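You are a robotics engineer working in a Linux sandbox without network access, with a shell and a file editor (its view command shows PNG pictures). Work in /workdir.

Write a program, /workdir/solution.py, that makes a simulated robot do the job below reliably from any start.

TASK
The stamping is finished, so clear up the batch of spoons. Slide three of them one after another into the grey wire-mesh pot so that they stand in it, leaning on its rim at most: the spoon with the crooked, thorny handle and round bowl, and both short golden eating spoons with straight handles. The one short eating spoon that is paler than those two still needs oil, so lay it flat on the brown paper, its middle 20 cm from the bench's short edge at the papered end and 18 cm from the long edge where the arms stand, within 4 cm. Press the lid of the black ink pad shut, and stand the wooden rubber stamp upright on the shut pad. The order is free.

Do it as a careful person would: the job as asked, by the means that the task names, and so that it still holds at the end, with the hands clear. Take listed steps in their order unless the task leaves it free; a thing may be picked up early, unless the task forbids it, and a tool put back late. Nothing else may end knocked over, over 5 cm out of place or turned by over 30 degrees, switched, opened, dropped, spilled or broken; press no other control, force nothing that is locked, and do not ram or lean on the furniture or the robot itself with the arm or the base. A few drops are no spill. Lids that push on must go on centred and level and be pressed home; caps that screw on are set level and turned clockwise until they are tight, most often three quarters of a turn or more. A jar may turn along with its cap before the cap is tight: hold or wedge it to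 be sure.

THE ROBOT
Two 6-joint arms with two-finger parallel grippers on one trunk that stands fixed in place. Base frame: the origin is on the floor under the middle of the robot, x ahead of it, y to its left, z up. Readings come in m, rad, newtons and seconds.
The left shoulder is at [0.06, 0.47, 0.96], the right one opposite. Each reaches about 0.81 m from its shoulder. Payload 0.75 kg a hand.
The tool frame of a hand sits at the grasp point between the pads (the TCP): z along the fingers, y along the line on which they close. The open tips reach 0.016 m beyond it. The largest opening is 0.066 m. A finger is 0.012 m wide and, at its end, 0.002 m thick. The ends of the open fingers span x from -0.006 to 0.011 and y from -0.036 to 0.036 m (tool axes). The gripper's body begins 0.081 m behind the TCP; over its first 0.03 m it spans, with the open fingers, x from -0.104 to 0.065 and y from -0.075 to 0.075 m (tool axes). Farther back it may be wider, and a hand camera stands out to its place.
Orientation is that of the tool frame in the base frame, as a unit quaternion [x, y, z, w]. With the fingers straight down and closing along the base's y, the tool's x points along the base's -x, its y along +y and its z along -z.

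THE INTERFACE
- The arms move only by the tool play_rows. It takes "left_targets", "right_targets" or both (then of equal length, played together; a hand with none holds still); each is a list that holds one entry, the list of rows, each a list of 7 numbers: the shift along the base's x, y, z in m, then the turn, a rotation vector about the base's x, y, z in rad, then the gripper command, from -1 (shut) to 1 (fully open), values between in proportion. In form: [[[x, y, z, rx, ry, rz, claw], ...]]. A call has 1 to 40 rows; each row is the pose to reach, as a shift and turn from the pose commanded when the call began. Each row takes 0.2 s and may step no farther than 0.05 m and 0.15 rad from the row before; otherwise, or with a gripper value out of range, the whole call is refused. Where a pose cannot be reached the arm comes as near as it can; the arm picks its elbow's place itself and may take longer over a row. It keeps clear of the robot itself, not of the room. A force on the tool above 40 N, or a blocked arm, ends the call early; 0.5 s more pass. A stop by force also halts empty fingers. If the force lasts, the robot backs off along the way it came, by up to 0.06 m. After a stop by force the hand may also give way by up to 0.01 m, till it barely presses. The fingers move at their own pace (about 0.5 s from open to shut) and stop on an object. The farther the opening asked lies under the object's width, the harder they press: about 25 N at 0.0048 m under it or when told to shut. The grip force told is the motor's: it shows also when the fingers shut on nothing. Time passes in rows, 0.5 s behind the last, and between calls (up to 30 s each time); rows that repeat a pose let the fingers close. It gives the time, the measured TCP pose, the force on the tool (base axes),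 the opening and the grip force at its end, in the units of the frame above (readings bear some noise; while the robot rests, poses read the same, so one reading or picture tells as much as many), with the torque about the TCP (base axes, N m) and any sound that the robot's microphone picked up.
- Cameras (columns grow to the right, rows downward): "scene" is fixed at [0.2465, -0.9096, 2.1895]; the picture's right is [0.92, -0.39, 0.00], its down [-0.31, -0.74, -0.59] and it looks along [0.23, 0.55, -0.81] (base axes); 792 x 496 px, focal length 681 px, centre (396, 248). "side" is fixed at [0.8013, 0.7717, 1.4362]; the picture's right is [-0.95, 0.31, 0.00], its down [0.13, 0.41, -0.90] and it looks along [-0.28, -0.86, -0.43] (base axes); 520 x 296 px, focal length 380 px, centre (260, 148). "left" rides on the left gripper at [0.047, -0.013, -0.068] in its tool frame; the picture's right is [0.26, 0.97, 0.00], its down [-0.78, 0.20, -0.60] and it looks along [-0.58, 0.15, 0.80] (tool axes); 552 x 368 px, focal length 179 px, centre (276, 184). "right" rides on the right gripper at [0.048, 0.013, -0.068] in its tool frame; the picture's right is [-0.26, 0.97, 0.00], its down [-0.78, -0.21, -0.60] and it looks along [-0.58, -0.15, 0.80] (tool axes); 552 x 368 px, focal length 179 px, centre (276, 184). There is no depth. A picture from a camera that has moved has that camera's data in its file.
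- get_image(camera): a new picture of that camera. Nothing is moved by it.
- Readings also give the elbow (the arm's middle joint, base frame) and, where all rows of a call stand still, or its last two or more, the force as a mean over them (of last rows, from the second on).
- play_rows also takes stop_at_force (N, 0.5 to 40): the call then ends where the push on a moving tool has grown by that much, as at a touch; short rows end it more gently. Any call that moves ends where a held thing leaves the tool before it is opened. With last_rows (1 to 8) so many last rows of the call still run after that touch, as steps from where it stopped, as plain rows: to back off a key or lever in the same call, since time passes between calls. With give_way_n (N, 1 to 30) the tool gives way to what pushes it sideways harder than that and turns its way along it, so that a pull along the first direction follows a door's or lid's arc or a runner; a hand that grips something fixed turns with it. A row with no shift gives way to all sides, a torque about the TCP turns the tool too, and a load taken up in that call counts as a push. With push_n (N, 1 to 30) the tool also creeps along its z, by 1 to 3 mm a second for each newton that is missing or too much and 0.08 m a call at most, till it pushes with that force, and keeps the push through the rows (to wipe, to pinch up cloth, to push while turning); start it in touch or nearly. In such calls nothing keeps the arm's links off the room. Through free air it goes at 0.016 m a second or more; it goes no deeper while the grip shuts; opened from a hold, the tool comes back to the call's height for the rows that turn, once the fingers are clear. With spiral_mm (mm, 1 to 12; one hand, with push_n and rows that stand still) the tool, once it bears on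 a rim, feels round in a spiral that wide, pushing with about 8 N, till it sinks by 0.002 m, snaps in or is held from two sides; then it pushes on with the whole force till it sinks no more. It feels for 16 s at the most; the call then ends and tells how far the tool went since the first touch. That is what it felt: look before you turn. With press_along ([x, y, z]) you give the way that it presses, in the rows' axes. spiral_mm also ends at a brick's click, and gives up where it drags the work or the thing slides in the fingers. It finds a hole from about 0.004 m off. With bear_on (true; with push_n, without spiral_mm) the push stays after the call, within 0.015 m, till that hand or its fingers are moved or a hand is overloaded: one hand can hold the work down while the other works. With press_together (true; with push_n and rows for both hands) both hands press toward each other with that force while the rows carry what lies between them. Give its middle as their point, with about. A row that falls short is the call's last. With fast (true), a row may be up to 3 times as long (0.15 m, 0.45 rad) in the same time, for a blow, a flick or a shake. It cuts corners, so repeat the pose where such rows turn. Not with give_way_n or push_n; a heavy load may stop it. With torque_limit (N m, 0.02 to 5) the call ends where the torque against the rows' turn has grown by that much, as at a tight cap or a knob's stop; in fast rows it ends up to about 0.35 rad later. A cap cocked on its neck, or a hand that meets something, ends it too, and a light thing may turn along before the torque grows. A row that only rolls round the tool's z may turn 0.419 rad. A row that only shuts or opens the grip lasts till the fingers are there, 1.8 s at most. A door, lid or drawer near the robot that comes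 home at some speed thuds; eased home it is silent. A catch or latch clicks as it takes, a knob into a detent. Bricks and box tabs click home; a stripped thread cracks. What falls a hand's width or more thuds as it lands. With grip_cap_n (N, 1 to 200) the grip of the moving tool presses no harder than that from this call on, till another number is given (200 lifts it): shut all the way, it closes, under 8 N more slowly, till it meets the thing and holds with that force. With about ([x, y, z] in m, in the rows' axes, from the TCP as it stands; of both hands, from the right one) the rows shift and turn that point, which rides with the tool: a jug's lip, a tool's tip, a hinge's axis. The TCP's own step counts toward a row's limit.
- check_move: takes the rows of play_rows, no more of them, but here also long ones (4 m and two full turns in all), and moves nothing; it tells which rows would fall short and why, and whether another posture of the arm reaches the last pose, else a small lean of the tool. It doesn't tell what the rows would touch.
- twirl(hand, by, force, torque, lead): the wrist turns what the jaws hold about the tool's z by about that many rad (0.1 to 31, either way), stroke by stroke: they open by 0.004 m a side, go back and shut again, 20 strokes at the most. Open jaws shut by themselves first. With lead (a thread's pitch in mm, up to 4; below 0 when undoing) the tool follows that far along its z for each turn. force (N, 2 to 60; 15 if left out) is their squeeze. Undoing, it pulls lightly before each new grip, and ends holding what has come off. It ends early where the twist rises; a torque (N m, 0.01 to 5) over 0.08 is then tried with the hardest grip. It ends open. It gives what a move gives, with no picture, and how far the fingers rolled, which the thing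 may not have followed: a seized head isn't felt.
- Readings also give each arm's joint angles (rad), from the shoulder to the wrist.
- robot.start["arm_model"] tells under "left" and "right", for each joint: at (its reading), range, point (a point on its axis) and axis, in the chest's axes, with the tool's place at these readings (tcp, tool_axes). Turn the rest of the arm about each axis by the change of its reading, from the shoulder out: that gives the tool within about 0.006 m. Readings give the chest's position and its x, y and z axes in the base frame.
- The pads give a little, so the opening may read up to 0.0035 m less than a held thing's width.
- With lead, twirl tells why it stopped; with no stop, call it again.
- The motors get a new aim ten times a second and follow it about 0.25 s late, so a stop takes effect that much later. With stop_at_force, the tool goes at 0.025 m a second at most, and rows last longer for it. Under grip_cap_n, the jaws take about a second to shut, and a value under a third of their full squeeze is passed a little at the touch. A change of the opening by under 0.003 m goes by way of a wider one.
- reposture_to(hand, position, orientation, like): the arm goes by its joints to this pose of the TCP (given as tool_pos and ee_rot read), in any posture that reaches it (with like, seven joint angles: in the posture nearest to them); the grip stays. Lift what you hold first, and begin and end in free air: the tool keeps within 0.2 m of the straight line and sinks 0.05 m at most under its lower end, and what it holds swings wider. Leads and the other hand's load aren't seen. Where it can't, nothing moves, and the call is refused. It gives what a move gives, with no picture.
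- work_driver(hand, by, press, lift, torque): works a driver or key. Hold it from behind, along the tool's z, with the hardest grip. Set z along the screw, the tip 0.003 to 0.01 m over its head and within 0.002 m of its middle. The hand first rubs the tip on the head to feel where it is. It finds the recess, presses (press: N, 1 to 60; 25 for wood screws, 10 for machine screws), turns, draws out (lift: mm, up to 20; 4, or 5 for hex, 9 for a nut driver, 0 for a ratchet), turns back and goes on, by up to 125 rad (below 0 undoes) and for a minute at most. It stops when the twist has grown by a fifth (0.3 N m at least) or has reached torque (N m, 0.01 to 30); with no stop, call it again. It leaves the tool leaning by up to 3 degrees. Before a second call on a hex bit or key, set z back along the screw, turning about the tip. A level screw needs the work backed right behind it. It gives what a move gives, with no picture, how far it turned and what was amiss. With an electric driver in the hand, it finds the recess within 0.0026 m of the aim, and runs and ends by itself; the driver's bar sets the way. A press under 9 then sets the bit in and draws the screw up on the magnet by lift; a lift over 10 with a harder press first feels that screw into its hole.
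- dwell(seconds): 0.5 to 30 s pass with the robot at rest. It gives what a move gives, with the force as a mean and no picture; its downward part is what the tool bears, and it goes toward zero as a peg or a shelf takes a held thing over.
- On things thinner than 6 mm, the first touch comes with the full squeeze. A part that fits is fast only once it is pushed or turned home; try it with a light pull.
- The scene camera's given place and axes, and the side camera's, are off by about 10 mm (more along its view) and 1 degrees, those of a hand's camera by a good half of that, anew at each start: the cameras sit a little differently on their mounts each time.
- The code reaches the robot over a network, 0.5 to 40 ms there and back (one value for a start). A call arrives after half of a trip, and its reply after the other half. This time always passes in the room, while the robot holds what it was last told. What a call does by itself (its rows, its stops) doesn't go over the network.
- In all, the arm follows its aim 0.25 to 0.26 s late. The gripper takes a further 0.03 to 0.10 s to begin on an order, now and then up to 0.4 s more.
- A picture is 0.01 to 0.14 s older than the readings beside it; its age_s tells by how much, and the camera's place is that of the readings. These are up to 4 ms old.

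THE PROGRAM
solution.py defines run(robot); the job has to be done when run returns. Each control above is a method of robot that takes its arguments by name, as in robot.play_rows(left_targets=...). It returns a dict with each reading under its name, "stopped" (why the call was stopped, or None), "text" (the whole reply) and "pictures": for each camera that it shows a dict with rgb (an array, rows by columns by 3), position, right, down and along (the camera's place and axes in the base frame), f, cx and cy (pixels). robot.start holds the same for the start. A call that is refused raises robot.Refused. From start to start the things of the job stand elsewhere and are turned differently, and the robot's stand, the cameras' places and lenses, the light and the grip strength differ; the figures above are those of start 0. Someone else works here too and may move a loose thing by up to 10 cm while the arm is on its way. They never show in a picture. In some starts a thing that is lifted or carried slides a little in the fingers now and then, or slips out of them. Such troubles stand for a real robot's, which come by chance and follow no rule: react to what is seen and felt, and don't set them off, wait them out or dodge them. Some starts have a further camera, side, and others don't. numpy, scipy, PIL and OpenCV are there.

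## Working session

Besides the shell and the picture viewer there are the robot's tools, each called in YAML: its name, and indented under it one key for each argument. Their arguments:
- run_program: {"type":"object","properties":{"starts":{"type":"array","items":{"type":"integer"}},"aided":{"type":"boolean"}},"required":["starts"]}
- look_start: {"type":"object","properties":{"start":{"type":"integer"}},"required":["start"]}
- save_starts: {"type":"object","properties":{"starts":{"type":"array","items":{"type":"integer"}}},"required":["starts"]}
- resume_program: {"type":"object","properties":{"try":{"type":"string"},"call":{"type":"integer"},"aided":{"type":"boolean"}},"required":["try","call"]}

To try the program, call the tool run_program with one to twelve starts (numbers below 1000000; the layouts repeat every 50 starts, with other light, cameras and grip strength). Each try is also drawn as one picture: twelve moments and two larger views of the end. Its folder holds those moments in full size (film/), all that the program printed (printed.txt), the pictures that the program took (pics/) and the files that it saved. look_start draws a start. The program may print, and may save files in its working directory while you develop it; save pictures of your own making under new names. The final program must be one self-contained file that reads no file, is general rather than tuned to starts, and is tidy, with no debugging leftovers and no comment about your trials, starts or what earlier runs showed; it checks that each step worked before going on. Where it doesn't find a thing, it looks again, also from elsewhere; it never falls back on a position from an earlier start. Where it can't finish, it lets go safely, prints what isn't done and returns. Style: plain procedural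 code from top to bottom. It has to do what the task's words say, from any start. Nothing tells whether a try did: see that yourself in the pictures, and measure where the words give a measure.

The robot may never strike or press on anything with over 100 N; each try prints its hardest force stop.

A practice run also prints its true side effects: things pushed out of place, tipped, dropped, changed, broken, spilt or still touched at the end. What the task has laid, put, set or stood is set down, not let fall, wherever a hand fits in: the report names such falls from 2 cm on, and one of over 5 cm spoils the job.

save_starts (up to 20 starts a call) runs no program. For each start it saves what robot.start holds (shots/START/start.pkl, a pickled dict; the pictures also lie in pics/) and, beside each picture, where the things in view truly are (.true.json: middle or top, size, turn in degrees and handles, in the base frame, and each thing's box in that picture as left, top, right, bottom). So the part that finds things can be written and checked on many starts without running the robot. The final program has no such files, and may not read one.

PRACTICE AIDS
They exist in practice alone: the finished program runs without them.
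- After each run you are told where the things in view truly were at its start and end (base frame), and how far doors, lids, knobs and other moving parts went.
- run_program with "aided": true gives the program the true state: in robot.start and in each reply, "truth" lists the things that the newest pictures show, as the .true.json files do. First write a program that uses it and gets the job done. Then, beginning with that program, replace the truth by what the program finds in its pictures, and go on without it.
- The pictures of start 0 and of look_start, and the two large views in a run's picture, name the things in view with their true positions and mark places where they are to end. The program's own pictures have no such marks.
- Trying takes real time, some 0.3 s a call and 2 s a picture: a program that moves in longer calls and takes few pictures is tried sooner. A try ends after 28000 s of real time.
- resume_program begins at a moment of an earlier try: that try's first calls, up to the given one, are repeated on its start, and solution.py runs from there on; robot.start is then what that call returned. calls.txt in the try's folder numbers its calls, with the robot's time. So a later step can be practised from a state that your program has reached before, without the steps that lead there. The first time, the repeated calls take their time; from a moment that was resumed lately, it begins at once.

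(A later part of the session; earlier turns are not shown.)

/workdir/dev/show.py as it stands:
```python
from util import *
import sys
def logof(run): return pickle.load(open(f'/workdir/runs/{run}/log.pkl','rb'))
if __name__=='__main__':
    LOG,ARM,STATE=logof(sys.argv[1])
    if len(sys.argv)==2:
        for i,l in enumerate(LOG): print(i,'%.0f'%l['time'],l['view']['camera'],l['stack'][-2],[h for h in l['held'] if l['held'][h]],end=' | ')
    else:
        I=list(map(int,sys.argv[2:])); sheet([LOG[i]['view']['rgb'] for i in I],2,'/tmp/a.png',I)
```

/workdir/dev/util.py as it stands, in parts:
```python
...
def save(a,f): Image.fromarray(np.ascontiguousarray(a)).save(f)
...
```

View /workdir/runs/042_start127/film.png

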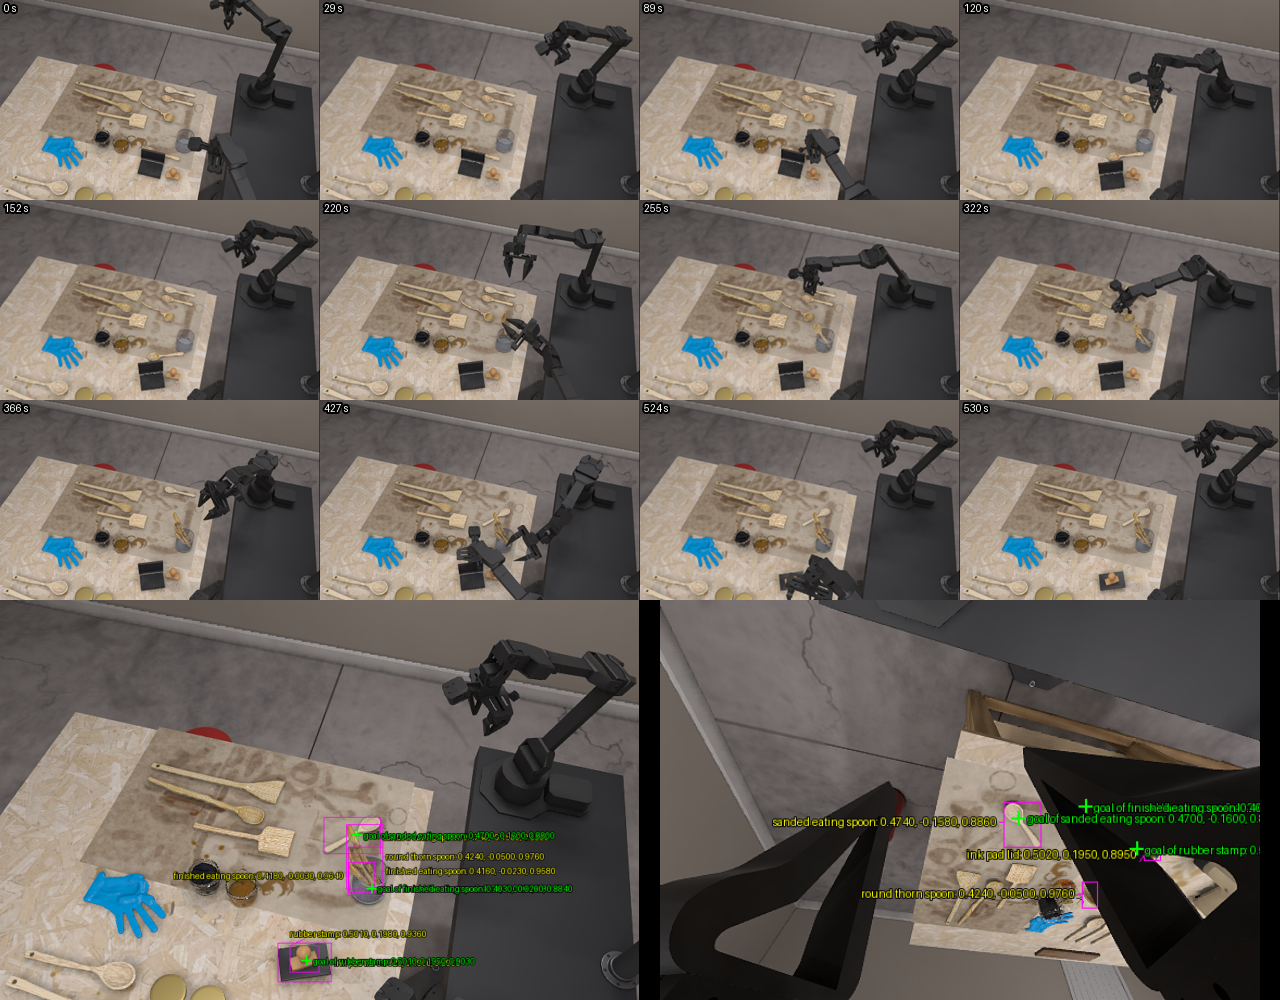

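View /workdir/runs/042_start119/film.png

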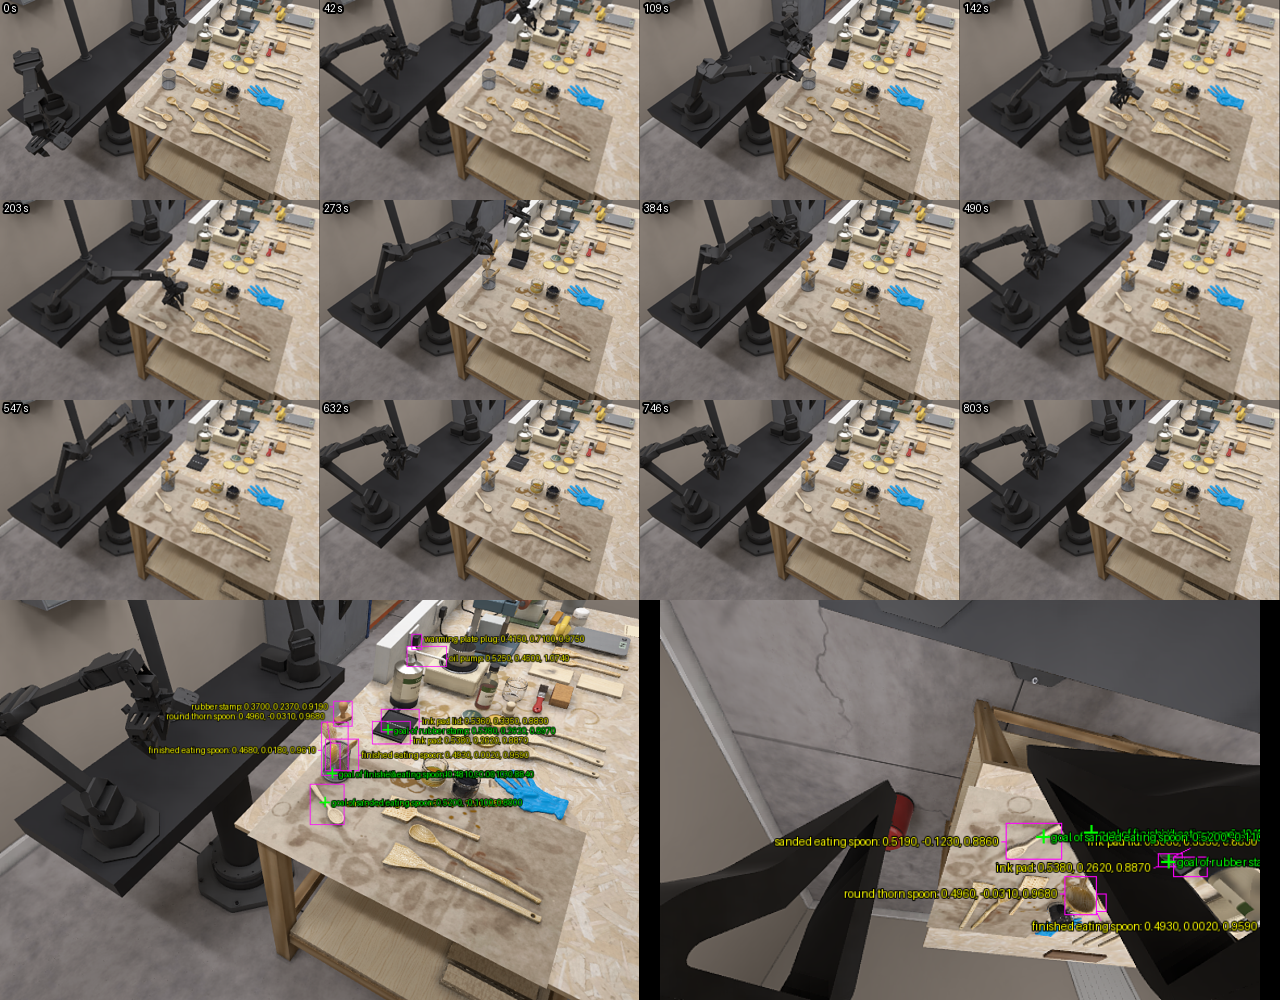

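```bash
cd /workdir; ls runs/042_start119/pics | grep png | tr '\n' ' '; echo; sed -n 295,345p runs/042_start119/calls.txt | tr '\n' ';'; cat > dev/mont.py <<'E'
import sys
from PIL import Image, ImageDraw
run=sys.argv[1]; cols=int(sys.argv[2]); names=sys.argv[3:]
W,H=552,368
out=Image.new('RGB',(W*cols,H*((len(names)+cols-1)//cols)))
for k,n in enumerate(names):
    im=Image.open('/workdir/runs/%s/pics/%s.png'%(run,n)).convert('RGB')
    if im.size!=(W,H): im=im.resize((W,int(W*im.size[1]/im.size[0])),Image.LANCZOS)
    ImageDraw.Draw(im).text((5,5),n,fill='yellow')
    out.paste(im,(W*(k%cols),H*(k//cols)))
out.save('/tmp/mont.png')
E
python3 dev/mont.py 042_start127 3 035_scene 039_left 041_left 089_scene 092_left 094_left
```

```text
000_left.png 000_right.png 000_scene.png 000_side.png 007_right.png 010_right.png 014_right.png 016_right.png 021_left.png 024_left.png 028_left.png 030_left.png 033_left.png 035_scene.png 038_left.png 040_left.png 059_right.png 060_left.png 061_scene.png 068_right.png 069_scene.png 072_right.png 076_left.png 077_scene.png 084_right.png 086_right.png 104_left.png 105_right.png 106_scene.png 112_left.png 113_scene.png 116_left.png 122_right.png 123_scene.png 126_right.png 128_right.png 141_right.png 147_right.png 152_right.png 154_right.png 172_left.png 173_right.png 174_scene.png 179_left.png 180_right.png 181_scene.png 186_left.png 187_right.png 188_scene.png 193_left.png 194_right.png 195_scene.png 200_left.png 201_right.png 202_scene.png 206_right.png 213_right.png 215_right.png 217_right.png 233_left.png 234_right.png 235_scene.png 241_left.png 242_scene.png 245_left.png 249_right.png 250_scene.png 253_right.png 255_right.png 267_right.png 273_right.png 280_left.png 281_right.png 282_scene.png 285_left.png 286_right.png 287_scene.png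 294_right.png 297_right.png 301_right.png 303_right.png 307_left.png 309_left.png 312_left.png 314_left.png 317_left.png 319_scene.png 325_left.png 326_right.png 327_scene.png 330_left.png 331_right.png 332_scene.png 339_right.png 342_right.png 346_right.png 348_right.png 352_left.png 354_left.png 357_left.png 359_left.png 362_left.png 364_scene.png 367_right.png 370_right.png 373_right.png 376_right.png 380_left.png 382_left.png 385_left.png 387_left.png 389_left.png 391_scene.png 394_right.png 397_right.png 400_right.png 402_right.png 407_left.png 409_left.png 412_left.png 414_left.png 416_left.png 418_scene.png 421_right.png 424_right.png 427_right.png 429_right.png 434_left.png 436_left.png 439_left.png 441_left.png 444_left.png 446_scene.png 449_right.png 452_right.png 455_right.png 457_right.png 462_left.png 464_left.png 467_left.png 469_left.png 472_left.png 474_scene.png 
295 516.1 s get_image;296 516.3 s get_image;297 517.4 s play_rows;298 519.3 s play_rows;299 519.4 s get_image;300 519.5 s get_image;301 519.6 s get_image;302 521.4 s play_rows;303 526.3 s play_rows;304 529.7 s play_rows;305 530.6 s play_rows;306 534.0 s play_rows;307 536.9 s play_rows;308 536.9 s get_image;309 540.0 s play_rows;310 542.2 s play_rows;311 542.2 s get_image;312 545.5 s play_rows;313 547.2 s play_rows;314 547.3 s get_image;315 549.8 s play_rows;316 549.8 s get_image;317 553.1 s play_rows;318 554.1 s play_rows;319 557.0 s play_rows;320 557.0 s get_image;321 560.0 s play_rows;322 560.0 s get_image;323 563.1 s play_rows;324 565.2 s play_rows;325 565.2 s get_image;326 567.8 s play_rows;327 567.8 s get_image;328 571.1 s play_rows;329 572.6 s play_rows;330 572.7 s get_image;331 574.8 s play_rows;332 574.8 s get_image;333 590.4 s play_rows;334 593.2 s play_rows;335 593.2 s get_image;336 596.3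 s play_rows;337 597.8 s play_rows;338 597.9 s get_image;339 601.6 s play_rows;340 603.7 s play_rows;341 603.7 s get_image;342 606.3 s play_rows;343 606.3 s get_image;344 609.6 s play_rows;345 611.2 s play_rows;
```

View /tmp/mont.png

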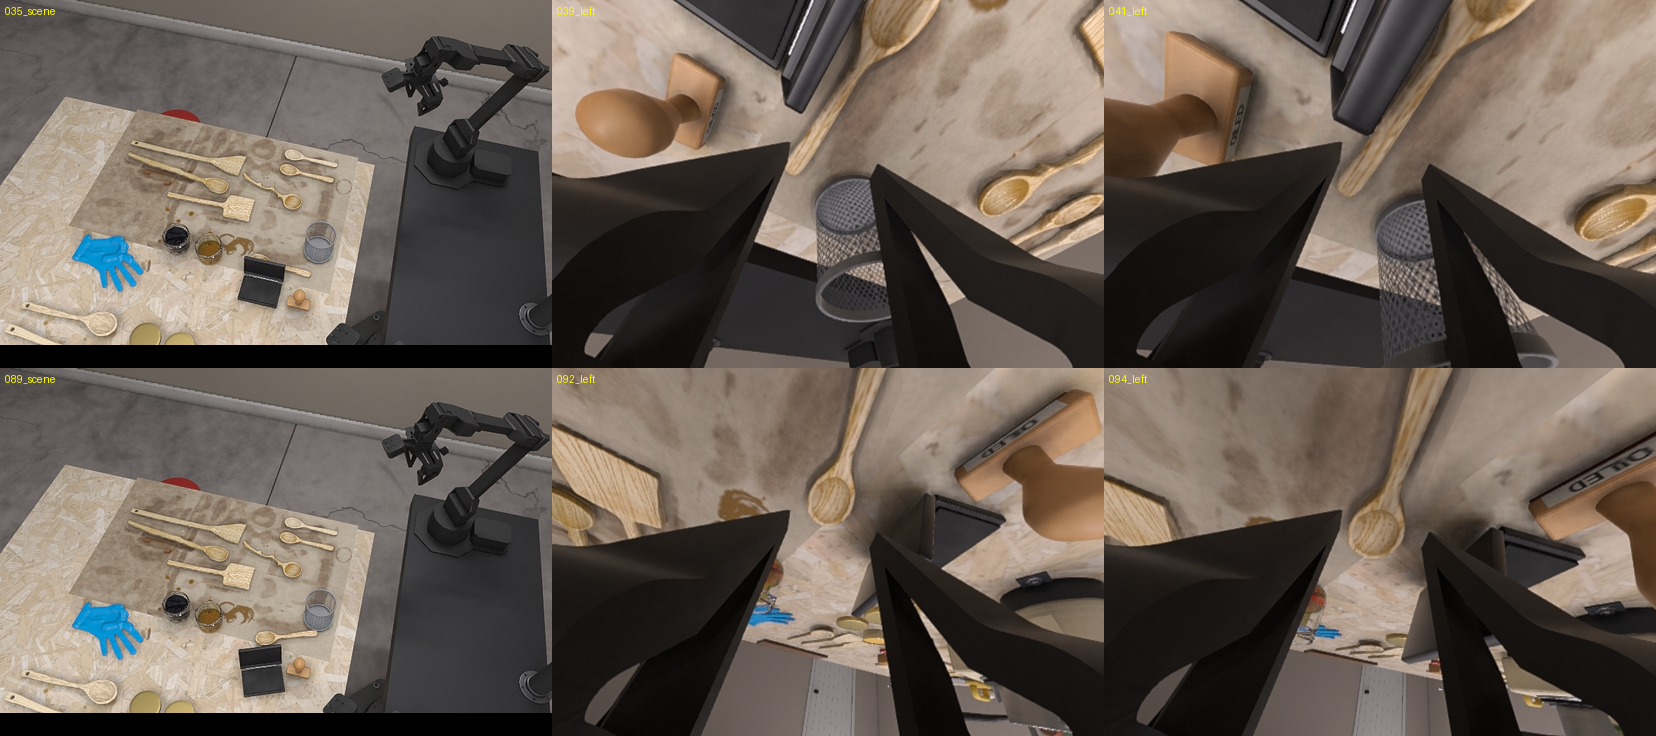

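```bash
cd /workdir/dev; cat devlog.py data.py; cat parts/25_shapes.py
```

```text
# ---- dev: logging
import pickle, copy, traceback, time
LOG, MOVES = [], []
_print = print
def print(*a):
    with open("out.txt", "a") as f: _print("t=%.0f" % STATE["readings"]["time_s"], *a, file=f)
    if str(a[0]).startswith(("Not done", "While")): _print(*a)


def take(camera):
    r = STATE["robot"].get_image(camera=camera)
    v = make_view(camera, r["pictures"][camera])
    LOG.append({"view": v, "truth": r.get("truth"), "time": STATE["readings"]["time_s"], "offset": ARM[camera]["offset"].copy() if camera in HANDS else None,
                "joints": {h: read_joints(h) for h in HANDS}, "gaps": {h: finger_gap(h) for h in HANDS},
                "offsets": {h: ARM[h]["offset"].copy() for h in HANDS}, "world": copy.deepcopy(WORLD), "held": {h: copy.deepcopy(ARM[h]["held"]) for h in HANDS},
                "stack": [f.name for f in traceback.extract_stack()][-6:-1]})
    return v


TRUE = {"thorn spoon": "round thorn spoon", "pale spoon": "sanded eating spoon", "golden spoon": "finished eating spoon", "other golden spoon": "finished eating spoon", "pot": "brush pot", "pad": "ink pad", "stamp": "rubber stamp"}
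CEN = {'eating spoon': .006, 'thorn spoon': .009, 'stamp': .039, 'pot': .049, 'pad': .007}
def cmp(f, n):
    mid = carried(f, (0, 0, CEN[f['kind']]))
    c = [t for l in LOG[-n:] for t in l['truth'] or [] if t['name'] == TRUE[f['name']] and 'centre' in t]
    head = '%s %.2f' % (f['name'][:4], f['score'])
    if not c: return head + '?'
    t = min(c, key=lambda t: length(t['centre'] - mid))
    return head + '[%.0f %.0f %.0f' % tuple((mid - t['centre']) * 1000) + (' t%.0f/%d]' % (np.degrees(np.arccos(np.clip(f['axes'][2, 2], -1, 1))), t['tilt']) if t['tilt'] or f['axes'][2, 2] < .999 else ']')


_find_things, _confirm, _refind_held, _plans, _search, _fit_in_pot, _let_go, _choose, _run = find_things, confirm, refind_held, plans, distinct, fit_in_pot, let_go, choose, run
def find_things(views):
    try: _find_things(views)
    finally: print("FOUND", "bottle", np.round(1000 * (WORLD["bottle"]["place"][:2] - STATE["corner"] - (.16, .76))), *[cmp(t, 10) + ("" if t["seen"] else "UNSEEN") for k, t in WORLD.items() if k in TRUE], "lid", WORLD.get("pad", {}).get("lid"))
def distinct(fits, taken):
    r = _search(fits, taken)
    if "backdrop" in STATE or r and len(r) > (3 if r[0]["kind"] == "eating spoon" else 1): print("  many", [(f["kind"][:4], round(float(f["score"]), 2), f["place"][:2].round(2).tolist()) for f in r[:4]])
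    return r
def confirm(thing, fit, least, views):
    print("  fit", cmp(fit, len(views)))
    _confirm(thing, fit, least, views)
def refind_held(hand, views):
    before = ARM[hand]["held"].copy()
    _refind_held(hand, views)
    f = in_hand(ARM[hand]["held"], *tool_pose(hand))
    print("  held", cmp(dict(f, score=HELD[-1]), 3), np.round(HELD[-2:], 2), "moved %.0f mm %.0f deg gap %.0f" % (1000 * length(before["place"] - ARM[hand]["held"]["place"]), np.degrees(length(turn_between(before["axes"], ARM[hand]["held"]["axes"]))), 1000 * finger_gap(hand)))
HELD = []
_fit_in_hand = fit_in_hand
def fit_in_hand(*a):
    f = _fit_in_hand(*a); HELD.append(f["score"]); return f
def plans(begun):
    for p in _plans(begun):
        print("PLAN", p["name"], p["hand"], "aside" if p.get("aside") else "", "room %.0f" % (1000 * p["room"]), np.round(p["choice"], 2))
        yield p
def fit_in_pot(spoon, views):
    f = _fit_in_pot(spoon, views); print("    inpot", cmp(f, len(views))); return f
_follow, _stays_put = follow, stays_put
def follow(hand, path, touching=False):
    _follow(hand, path, touching)
    if path:
        miss = tool_pose(hand)[0] - forward(hand, path[-1])[0]
        MOVES.append((STATE["readings"]["time_s"], hand, miss, ARM[hand]["sag"], [f.name for f in traceback.extract_stack()][-4:-1], finger_gap(hand), STATE["readings"].get("truth")))
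        if length(miss) > 0.02: print("  miss", np.round(1000 * miss), MOVES[-1][4])
_check_place = check_place
def check_place(thing, views, tolerance=0.022):
    before = spheres_of(thing)
    try: _check_place(thing, views, tolerance)
    finally:
        if thing["kind"] == "pad" or length(spheres_of(thing) - before).max() > 0.012: print("    moved %.0f mm" % (1000 * length(spheres_of(thing) - before).max()), thing.get("lid"))
def stays_put(thing, views):
    print("  fit", cmp(fit_standing(thing, views, 0.025, 0.3), len(views)), "stays")
    return _stays_put(thing, views)
MOST_TROUBLES, MOST_IN_A_ROW = 8, 3
def run(robot):
    try: _run(robot)
    finally: pickle.dump((LOG, ARM, {k: v for k, v in STATE.items() if k not in ("robot", "readings", "doubts", "backdrop")}), open("log.pkl", "wb")); pickle.dump(MOVES, open("moves.pkl", "wb"))
_feel = feel_for_bench
def feel_for_bench(hand, place, axes):
    a = tool_pose(hand)[0][2] - place[2]
    r = _feel(hand, place, axes)
    print("  feel", r, "before %.1f after %.1f" % (1000 * a, 1000 * (tool_pose(hand)[0][2] - place[2])), [np.round(1000 * m[2], 1).tolist() for m in MOVES[-5:]])
    return r
_set_gap, _glide = set_gap, glide
def near_truth(hand):
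    c = [t for t in STATE["readings"].get("truth") or [] if "centre" in t and ("spoon" in t["name"] or "stamp" in t["name"])]
    t = min(c, key=lambda t: length(t["centre"] - tool_pose(hand)[0]), default=None)
    return t and (np.round(1000 * np.array(t["centre"])).tolist(), t["tilt"], "gap %.1f" % (1000 * finger_gap(hand)))
def set_gap(hand, gap):
    a = near_truth(hand)
    _set_gap(hand, gap)
    if traceback.extract_stack()[-2].name == "pick_up":
        print("  closed", a, near_truth(hand))
def glide(hand, place, axes, *a, **k):
    if traceback.extract_stack()[-2].name == "pick_up" and ARM[hand]["held"]:
        _glide(hand, place - 0.03 * UP, axes); print("  lifted", near_truth(hand))
    _glide(hand, place, axes, *a, **k)
_lower = lower
def lower(hand, place, axes):
    r = _lower(hand, place, axes)
    if not r: print("  landed early", np.round(1000 * (tool_pose(hand)[0] - place)))
    return r
from show import *
import sol as S, glob
def use(run):
    LOG,ARM,STATE=logof(run); S.ARM.update(ARM); S.STATE.pop('mosaic',0); S.STATE.update(STATE); return LOG
def placed(l,reg=True):
    v=l['view']; c=v['camera']; v['arms']={h:(l['joints'][h],l['gaps'][h]) for h in S.HANDS}
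    for h in S.HANDS: S.ARM[h]['offset']=l['offsets'][h] if abs(l['offsets'][h]).max()>0 else S.ARM[h]['usual offset']
    if c=='scene': return S.with_colours(S.place_view(v,S.STATE['scene fix']))
    S.ARM[c]['offset']=l['offset'] if abs(l['offset']).max()>0 else S.ARM[c]['usual offset']
    return S.with_colours(S.register(v) if reg else S.place_view(v,S.ARM[c]['offset']))
def runs(pat): return sorted(os.path.basename(os.path.dirname(f)) for f in glob.glob(f'/workdir/runs/{pat}/log.pkl'))
def survey(run):
    f=f'/tmp/sv_{run}.pkl'; LOG=use(run)
    n=[l['view']['camera'] for l in LOG].index('scene')+1
    if not os.path.exists(f): pickle.dump([placed(l) for l in LOG[:n]],open(f,'wb'))
    T={}
    for l in LOG[:n]:
        for t in l['truth']: T[t['name'],tuple(t.get('centre',t.get('top')))]=t
    return pickle.load(open(f,'rb')),list(T.values())
# ---------------------------------------------------------------- shapes

# A thing is a dict with its kind, place and axes. The origin is on its underside, and x points to a spoon's
# bowl, to the ink pad's hinge and along the stamp's block. Spoon outlines are rows of x, lower y, upper y in mm.
OUTLINE = {
    "eating spoon": np.array([
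        (-86, -3, 3), (-83, -7, 7), (-77, -8.5, 8.5), (-60, -8.2, 8.2), (-40, -7, 7), (0, -5, 5), (18, -4.5, 4.5),
        (24, -7, 7), (31, -12, 12), (40, -17, 17), (50, -19.7, 19.7), (60, -20, 20), (70, -18, 18),
        (78, -13.5, 13.5), (83, -8, 8), (86, -2, 2)]) / 1000,
    "thorn spoon": np.array([
        (-104, 3, 8), (-95, -2, 9), (-80, -4, 6), (-66, -5, 3), (-49, -5, 2), (-41, -5, 7), (-33, -4, 7),
        (-26, -4, 2), (-17, -2, 3), (-7, 2, 10), (2, 5, 15), (8, 5, 13), (14, 4, 9), (23, 1, 7), (31, -5, 7),
        (39, -4, 6), (46, -10, 10), (56, -20, 20), (66, -25, 25), (77, -27, 27), (88, -25, 25), (97, -18, 18),
        (102, -10, 10), (104, -3, 3)]) / 1000,
}
PROFILE = {     # rows of x, lower z, upper z
    "eating spoon": np.array([(-86, 1, 8), (20, 1, 9), (50, 2, 13), (70, 4, 13), (86, 9, 12)]) / 1000,
    "thorn spoon": np.array([(-104, 1, 12), (35, 1, 13), (65, 2, 18), (90, 5, 18), (104, 13, 17)]) / 1000,
}
SPOON_MIDDLE = {"eating spoon": 0.006, "thorn spoon": 0.008}      # height of the spoon's long axis
POT_RADIUS, POT_HEIGHT, POT_FLOOR = 0.039, 0.097, 0.004
PAD_HALF = np.array([0.034, 0.053])
SHUT_HEIGHT = 0.017
HINGE = np.array([0.037, 0.0, 0.009])
LID_LENGTH = 0.072
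STAMP_BALL, BALL_RADIUS = 0.062, 0.016
BOTTLE_RADIUS = 0.046
WORK_AREA = np.array([0.37, 0.8])       # from the bench's corner; what stands beyond is given a wide berth


def carried(thing, points):
    """Points, or spheres with their radius last, from a thing's own frame into the base frame."""
    points = np.array(points, float)
    points[..., :3] = thing["place"] + points[..., :3] @ thing["axes"].T
    return points


def ring(radius, z, count):
    angle = np.arange(count) * 2 * np.pi / count
    return np.c_[radius * np.cos(angle), radius * np.sin(angle), np.full(count, z)]


def spheres(points, radius):
    return np.c_[np.reshape(points, (-1, 3)), np.full(np.size(points) // 3, radius)]


def edges_at(table, x):
    return np.interp(x, table[:, 0], table[:, 1]), np.interp(x, table[:, 0], table[:, 2])


def spoon_spheres(kind):
    balls = []
    for x in np.arange(OUTLINE[kind][0, 0] + 0.005, OUTLINE[kind][-1, 0], 0.01):
        low, high = edges_at(OUTLINE[kind], x)
        spare = max((high - low) / 2 - 0.007, 0)
        for y in np.linspace(-spare, spare, int(spare / 0.007 + 1.75)) if spare > 0.002 else [0]:
            balls.append((x, (low + high) / 2 + y, SPOON_MIDDLE[kind], 0.007))
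    return np.array(balls)


def lid_point(angle, along, across=0.0, above=0.0):
    """A point of the lid in the pad's frame: along from the hinge, above its middle plane on the outer side."""
    return HINGE + rot_y(angle) @ np.array([-along, across, above + 0.003])


def lid_spheres(angle):
    return spheres([lid_point(angle, a, b) for a in (0.012, 0.028, 0.044, 0.056, 0.067)
                    for b in np.linspace(-0.05, 0.05, 11)], 0.005)


SPHERES = {
    "eating spoon": spoon_spheres("eating spoon"),
    "thorn spoon": spoon_spheres("thorn spoon"),
    "pot": np.vstack([spheres(ring(POT_RADIUS, POT_HEIGHT - 0.001, 40), 0.002)]
                     + [spheres(ring(POT_RADIUS, z, 20), 0.002) for z in np.arange(0.01, 0.09, 0.015)]),
    "pad": spheres([(x, y, 0.008) for x in np.linspace(-0.027, 0.027, 4)
                    for y in np.linspace(-0.046, 0.046, 7)], 0.009),
    "stamp": np.array([(0, 0, STAMP_BALL, BALL_RADIUS), (0, 0, 0.035, 0.012), (-0.02, 0, 0.01, 0.015),
                       (0, 0, 0.01, 0.015), (0.02, 0, 0.01, 0.015)]),
    "bottle": np.vstack([spheres([(0, 0, z) for z in np.arange(0.02, 0.13, 0.025)], BOTTLE_RADIUS + 0.009),
                         spheres([(0, 0, 0.16), (0, 0, 0.193)], 0.032),
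                         spheres([(x, 0, 0.19) for x in np.arange(0.03, 0.12, 0.02)], 0.025)]),
    "clutter": np.vstack([spheres([(x, WORK_AREA[1] + 0.18, 0.1) for x in np.arange(0.05, 0.6, 0.08)], 0.12),
                          spheres([(WORK_AREA[0] + 0.04, y, 0.035) for y in np.arange(0.42, 0.9, 0.04)], 0.045)]),
}


def spheres_of(thing):
    own = SPHERES[thing["kind"]]
    return carried(thing, np.vstack([own, lid_spheres(thing["lid"])]) if thing["kind"] == "pad" else own)


def held_names():
    return [ARM[hand]["held"]["thing"]["name"] for hand in HANDS if ARM[hand]["held"]]


def thing_spheres(*left_out):
    """The spheres of all that stands on the bench, but for the things of these names."""
    standing = [spheres_of(thing) for name, thing in WORLD.items() if name not in (*left_out, *held_names())]
    return np.vstack(standing + [np.zeros((0, 4))])


def in_pot(thing):
    return thing["kind"] in OUTLINE and thing["axes"][2, 0] > 0.6


# The gripper in its tool frame, in mm. A finger's y counts from the face of its pad.
FINGER = np.array([(3.5, 2, 11, 5), (3, 3.5, 3, 6.5), (-2, 6, -8, 7), (8, 6, -8, 7), (-6, 9, -20, 8.5),
                   (9, 9, -20, 8.5), (-10, 11, -35, 10.5), (11, 11, -35, 10.5), (-14, 12, -52, 13),
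                   (14, 12, -52, 13)]) / 1000
BODY = np.array([(0, -58, -84, 23), (0, -32, -84, 25), (0, 0, -92, 34), (0, 32, -84, 25), (0, 58, -84, 23),
                 (46, -10, -82, 18), (46, 10, -82, 18), (-20, 0, -115, 33), (-68, 0, -113, 30), (-95, 0, -113, 30),
                 (0, 0, -150, 38), (0, 0, -190, 40), (0, 0, -225, 38)]) / 1000


def gripper_spheres(place, axes, gap):
    finger = FINGER + (0, gap / 2, 0, 0)
    return carried({"place": place, "axes": axes}, np.vstack([finger, finger * (1, -1, 1, 1), BODY]))


def arm_spheres(hand, q, gap):
    """The fingers, then the gripper's body and the forearm."""
    elbow, wrist, place, axes = arm_chain(hand, q)
    return np.vstack([gripper_spheres(place, axes, gap), spheres(np.linspace(wrist, elbow, 7)[1:], 0.045)])


def in_hand(held, place, axes):
    """The held thing as it lies when the tool has this pose."""
    return dict(held["thing"], place=place + axes @ held["place"], axes=axes @ held["axes"])


def hold_of(thing, place, axes):
    return {"thing": thing, "place": axes.T @ (thing["place"] - place), "axes": axes.T @ thing["axes"]}


def tool_for(held, place, axes):
    """The tool pose that gives the held thing this pose."""
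    tool = axes @ held["axes"].T
    return place - tool @ held["place"], tool


def near(these, those, reach):
    """Those of the first spheres that come within reach of the box round the second."""
    low, high = (those[:, :3] - those[:, 3:]).min(0), (those[:, :3] + those[:, 3:]).max(0)
    return these[np.maximum(low - these[:, :3], these[:, :3] - high).max(1) < these[:, 3] + reach]


def room_between(these, those, most=0.05):
    those = near(those, these, most)
    these = near(these, those, most) if len(those) else those
    return min(most, (cdist(these[:, :3], those[:, :3]) - these[:, 3:] - those[:, 3]).min(initial=most))


def height_of(balls):
    return (balls[:, 2] - balls[:, 3]).min() - BENCH_Z


def loaded_spheres(hand, q, gap):
    held = ARM[hand]["held"]
    return np.vstack([arm_spheres(hand, q, gap)] + ([spheres_of(in_hand(held, *forward(hand, q)))] if held else []))


def travel_room(hand, q, gap, obstacles):
    """How far the arm and its load are from the things and from the low clutter on the bench."""
    balls = loaded_spheres(hand, q, gap)
    return min(room_between(balls, obstacles), 0.4 * (height_of(balls) - 0.015))
```

```bash
cd /workdir; python3 dev/mont.py 042_start119 3 280_left 281_right 285_left 286_right 325_left 326_right 330_left 331_right 357_left; cd dev; cat t_order.py aid.py; timeout 300 python3 t_order.py 27 19
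```

```text
from util import *
import sol as S, time, sys
for s in map(int,sys.argv[1:]):
    st=load(s); S.STATE['readings']=st; S.set_up_arms(st); S.STATE['troubles']=0
    W=S.WORLD; W.clear(); W.update(S.world_from_truth(truth(s)))
    S.STATE['corner']=c=np.array([t for t in truth(s) if t['name'].startswith('paper')][0]['top'][:2])+(-.26,-.04)-(.18,.2)
    S.note('clutter',{"kind": "clutter", "place": S.on_bench(c), "axes": np.eye(3)})
    out=[]; begun=[]
    def tag(p): return '%s%s%s%.0f'%(p['name'][:2],p['hand'][0].upper(),'~' if p.get('aside') else '',p['room']*1000)
    def shut(p): out.append(tag(p)); W['pad']['lid']=0
    def pick(p):
        t=W[p['name']]; h=p['hand']; out.append(tag(p))
        if p['name']=='stamp': t['place']=S.carried(W['pad'],(0,0,.017)); return
        held=S.ARM[h]['held']=S.hold_of(t,*S.spoon_grasp(t,*p['choice']))
        try:
            if p.get('aside'):
                r,x=S.choose(h,S.rate_aside,S.ASIDE_CHOICES,1500); t.update(place=S.on_bench(t['place'][:2]+x[:2]),axes=S.rot_z(x[2])@t['axes']); out.append('%s>%s%.0f'%(p['choice'].round(2).tolist(),x[:3].round(2).tolist(),r*1000))
            elif p['name']=='pale spoon':
                r,x=S.choose(h,S.rate_oiling,S.OILING_CHOICES,480); t.update(place=S.on_bench(c+S.OILING_SPOT+x[:2]),axes=S.rot_z(x[2])@t['axes'])
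            else:
                r,x=S.choose(h,S.rate_potting,S.POT_CHOICES,900); o=-.025; lean=np.arctan2(np.sqrt(.034**2-x[4]**2)-o,.093)
                t['place'],t['axes']=S.spoon_in_pot(t['kind'],x[0],lean,x[2],o,x[4])
                if r<.006: out.append('(%.0f)'%(r*1000))
        finally: S.ARM[h]['held']=None
    S.shut_lid,S.pick_up=shut,pick
    while S.undone() and S.STATE['troubles']<3:
        try: S.begin_next(begun)
        except S.Trouble as e: out.append('!'+str(e)[:12]); S.STATE['troubles']+=1
    print(s,' '.join(out),S.undone() or '',flush=True)


# ---- dev only: the world from the truth
def truth_axes(t):
    return rot_z(np.radians(t.get("yaw") or 0))


def world_from_truth(T):
    W = {}
    n = 0
    for t in T:
        name = t["name"]
        if "centre" not in t: continue
        c = np.array(t["centre"], float)
        if name in ("round thorn spoon", "sanded eating spoon", "finished eating spoon"):
            kind = "thorn spoon" if "thorn" in name else "eating spoon"
            key = "thorn spoon" if "thorn" in name else "pale spoon" if "sanded" in name else ("other golden spoon", "golden spoon")[(n := n + 1) % 2]
            W[key] = {"kind": kind, "place": on_bench(c), "axes": truth_axes(t), "true": t}
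        if name == "brush pot": W["pot"] = {"kind": "pot", "place": on_bench(c), "axes": np.eye(3)}
        if name == "rubber stamp": W["stamp"] = {"kind": "stamp", "place": np.r_[c[:2], t["foot_top_z"][0]], "axes": truth_axes(t)}
        if name == "oil pump": W["bottle"] = {"kind": "bottle", "place": on_bench(c - (0.024, 0, 0)), "axes": np.eye(3)}
        if name == "ink pad":
            W["pad"] = {"kind": "pad", "place": on_bench(c), "axes": rot_z(np.radians(t["yaw"] + 90)), "lid": 1.75}
    for t in T:
        if t["name"] == "ink pad lid" and "pad" in W:
            W["pad"]["lid"] = np.radians(t["now"])
            if (np.array(t["pivot"]) - W["pad"]["place"]) @ W["pad"]["axes"][:, 0] < 0: W["pad"]["axes"] = W["pad"]["axes"] @ rot_z(np.pi)
    for k in W: W[k].update(name=k, seen=True)
    return W
27 goL~8 [0.26, -0.06, -0.06, 0.35, -0.03]>[-0.15, 0.13, -1.85]32 goL16 otR14 thR16 paR32 paL2 stL33 
19 goL15 otR15 thR~18 [0.81, 0.62, -0.04, 0.13, -0.0]>[-0.08, -0.03, 0.0]18 thR14 paR27 paL3 stL40 
```

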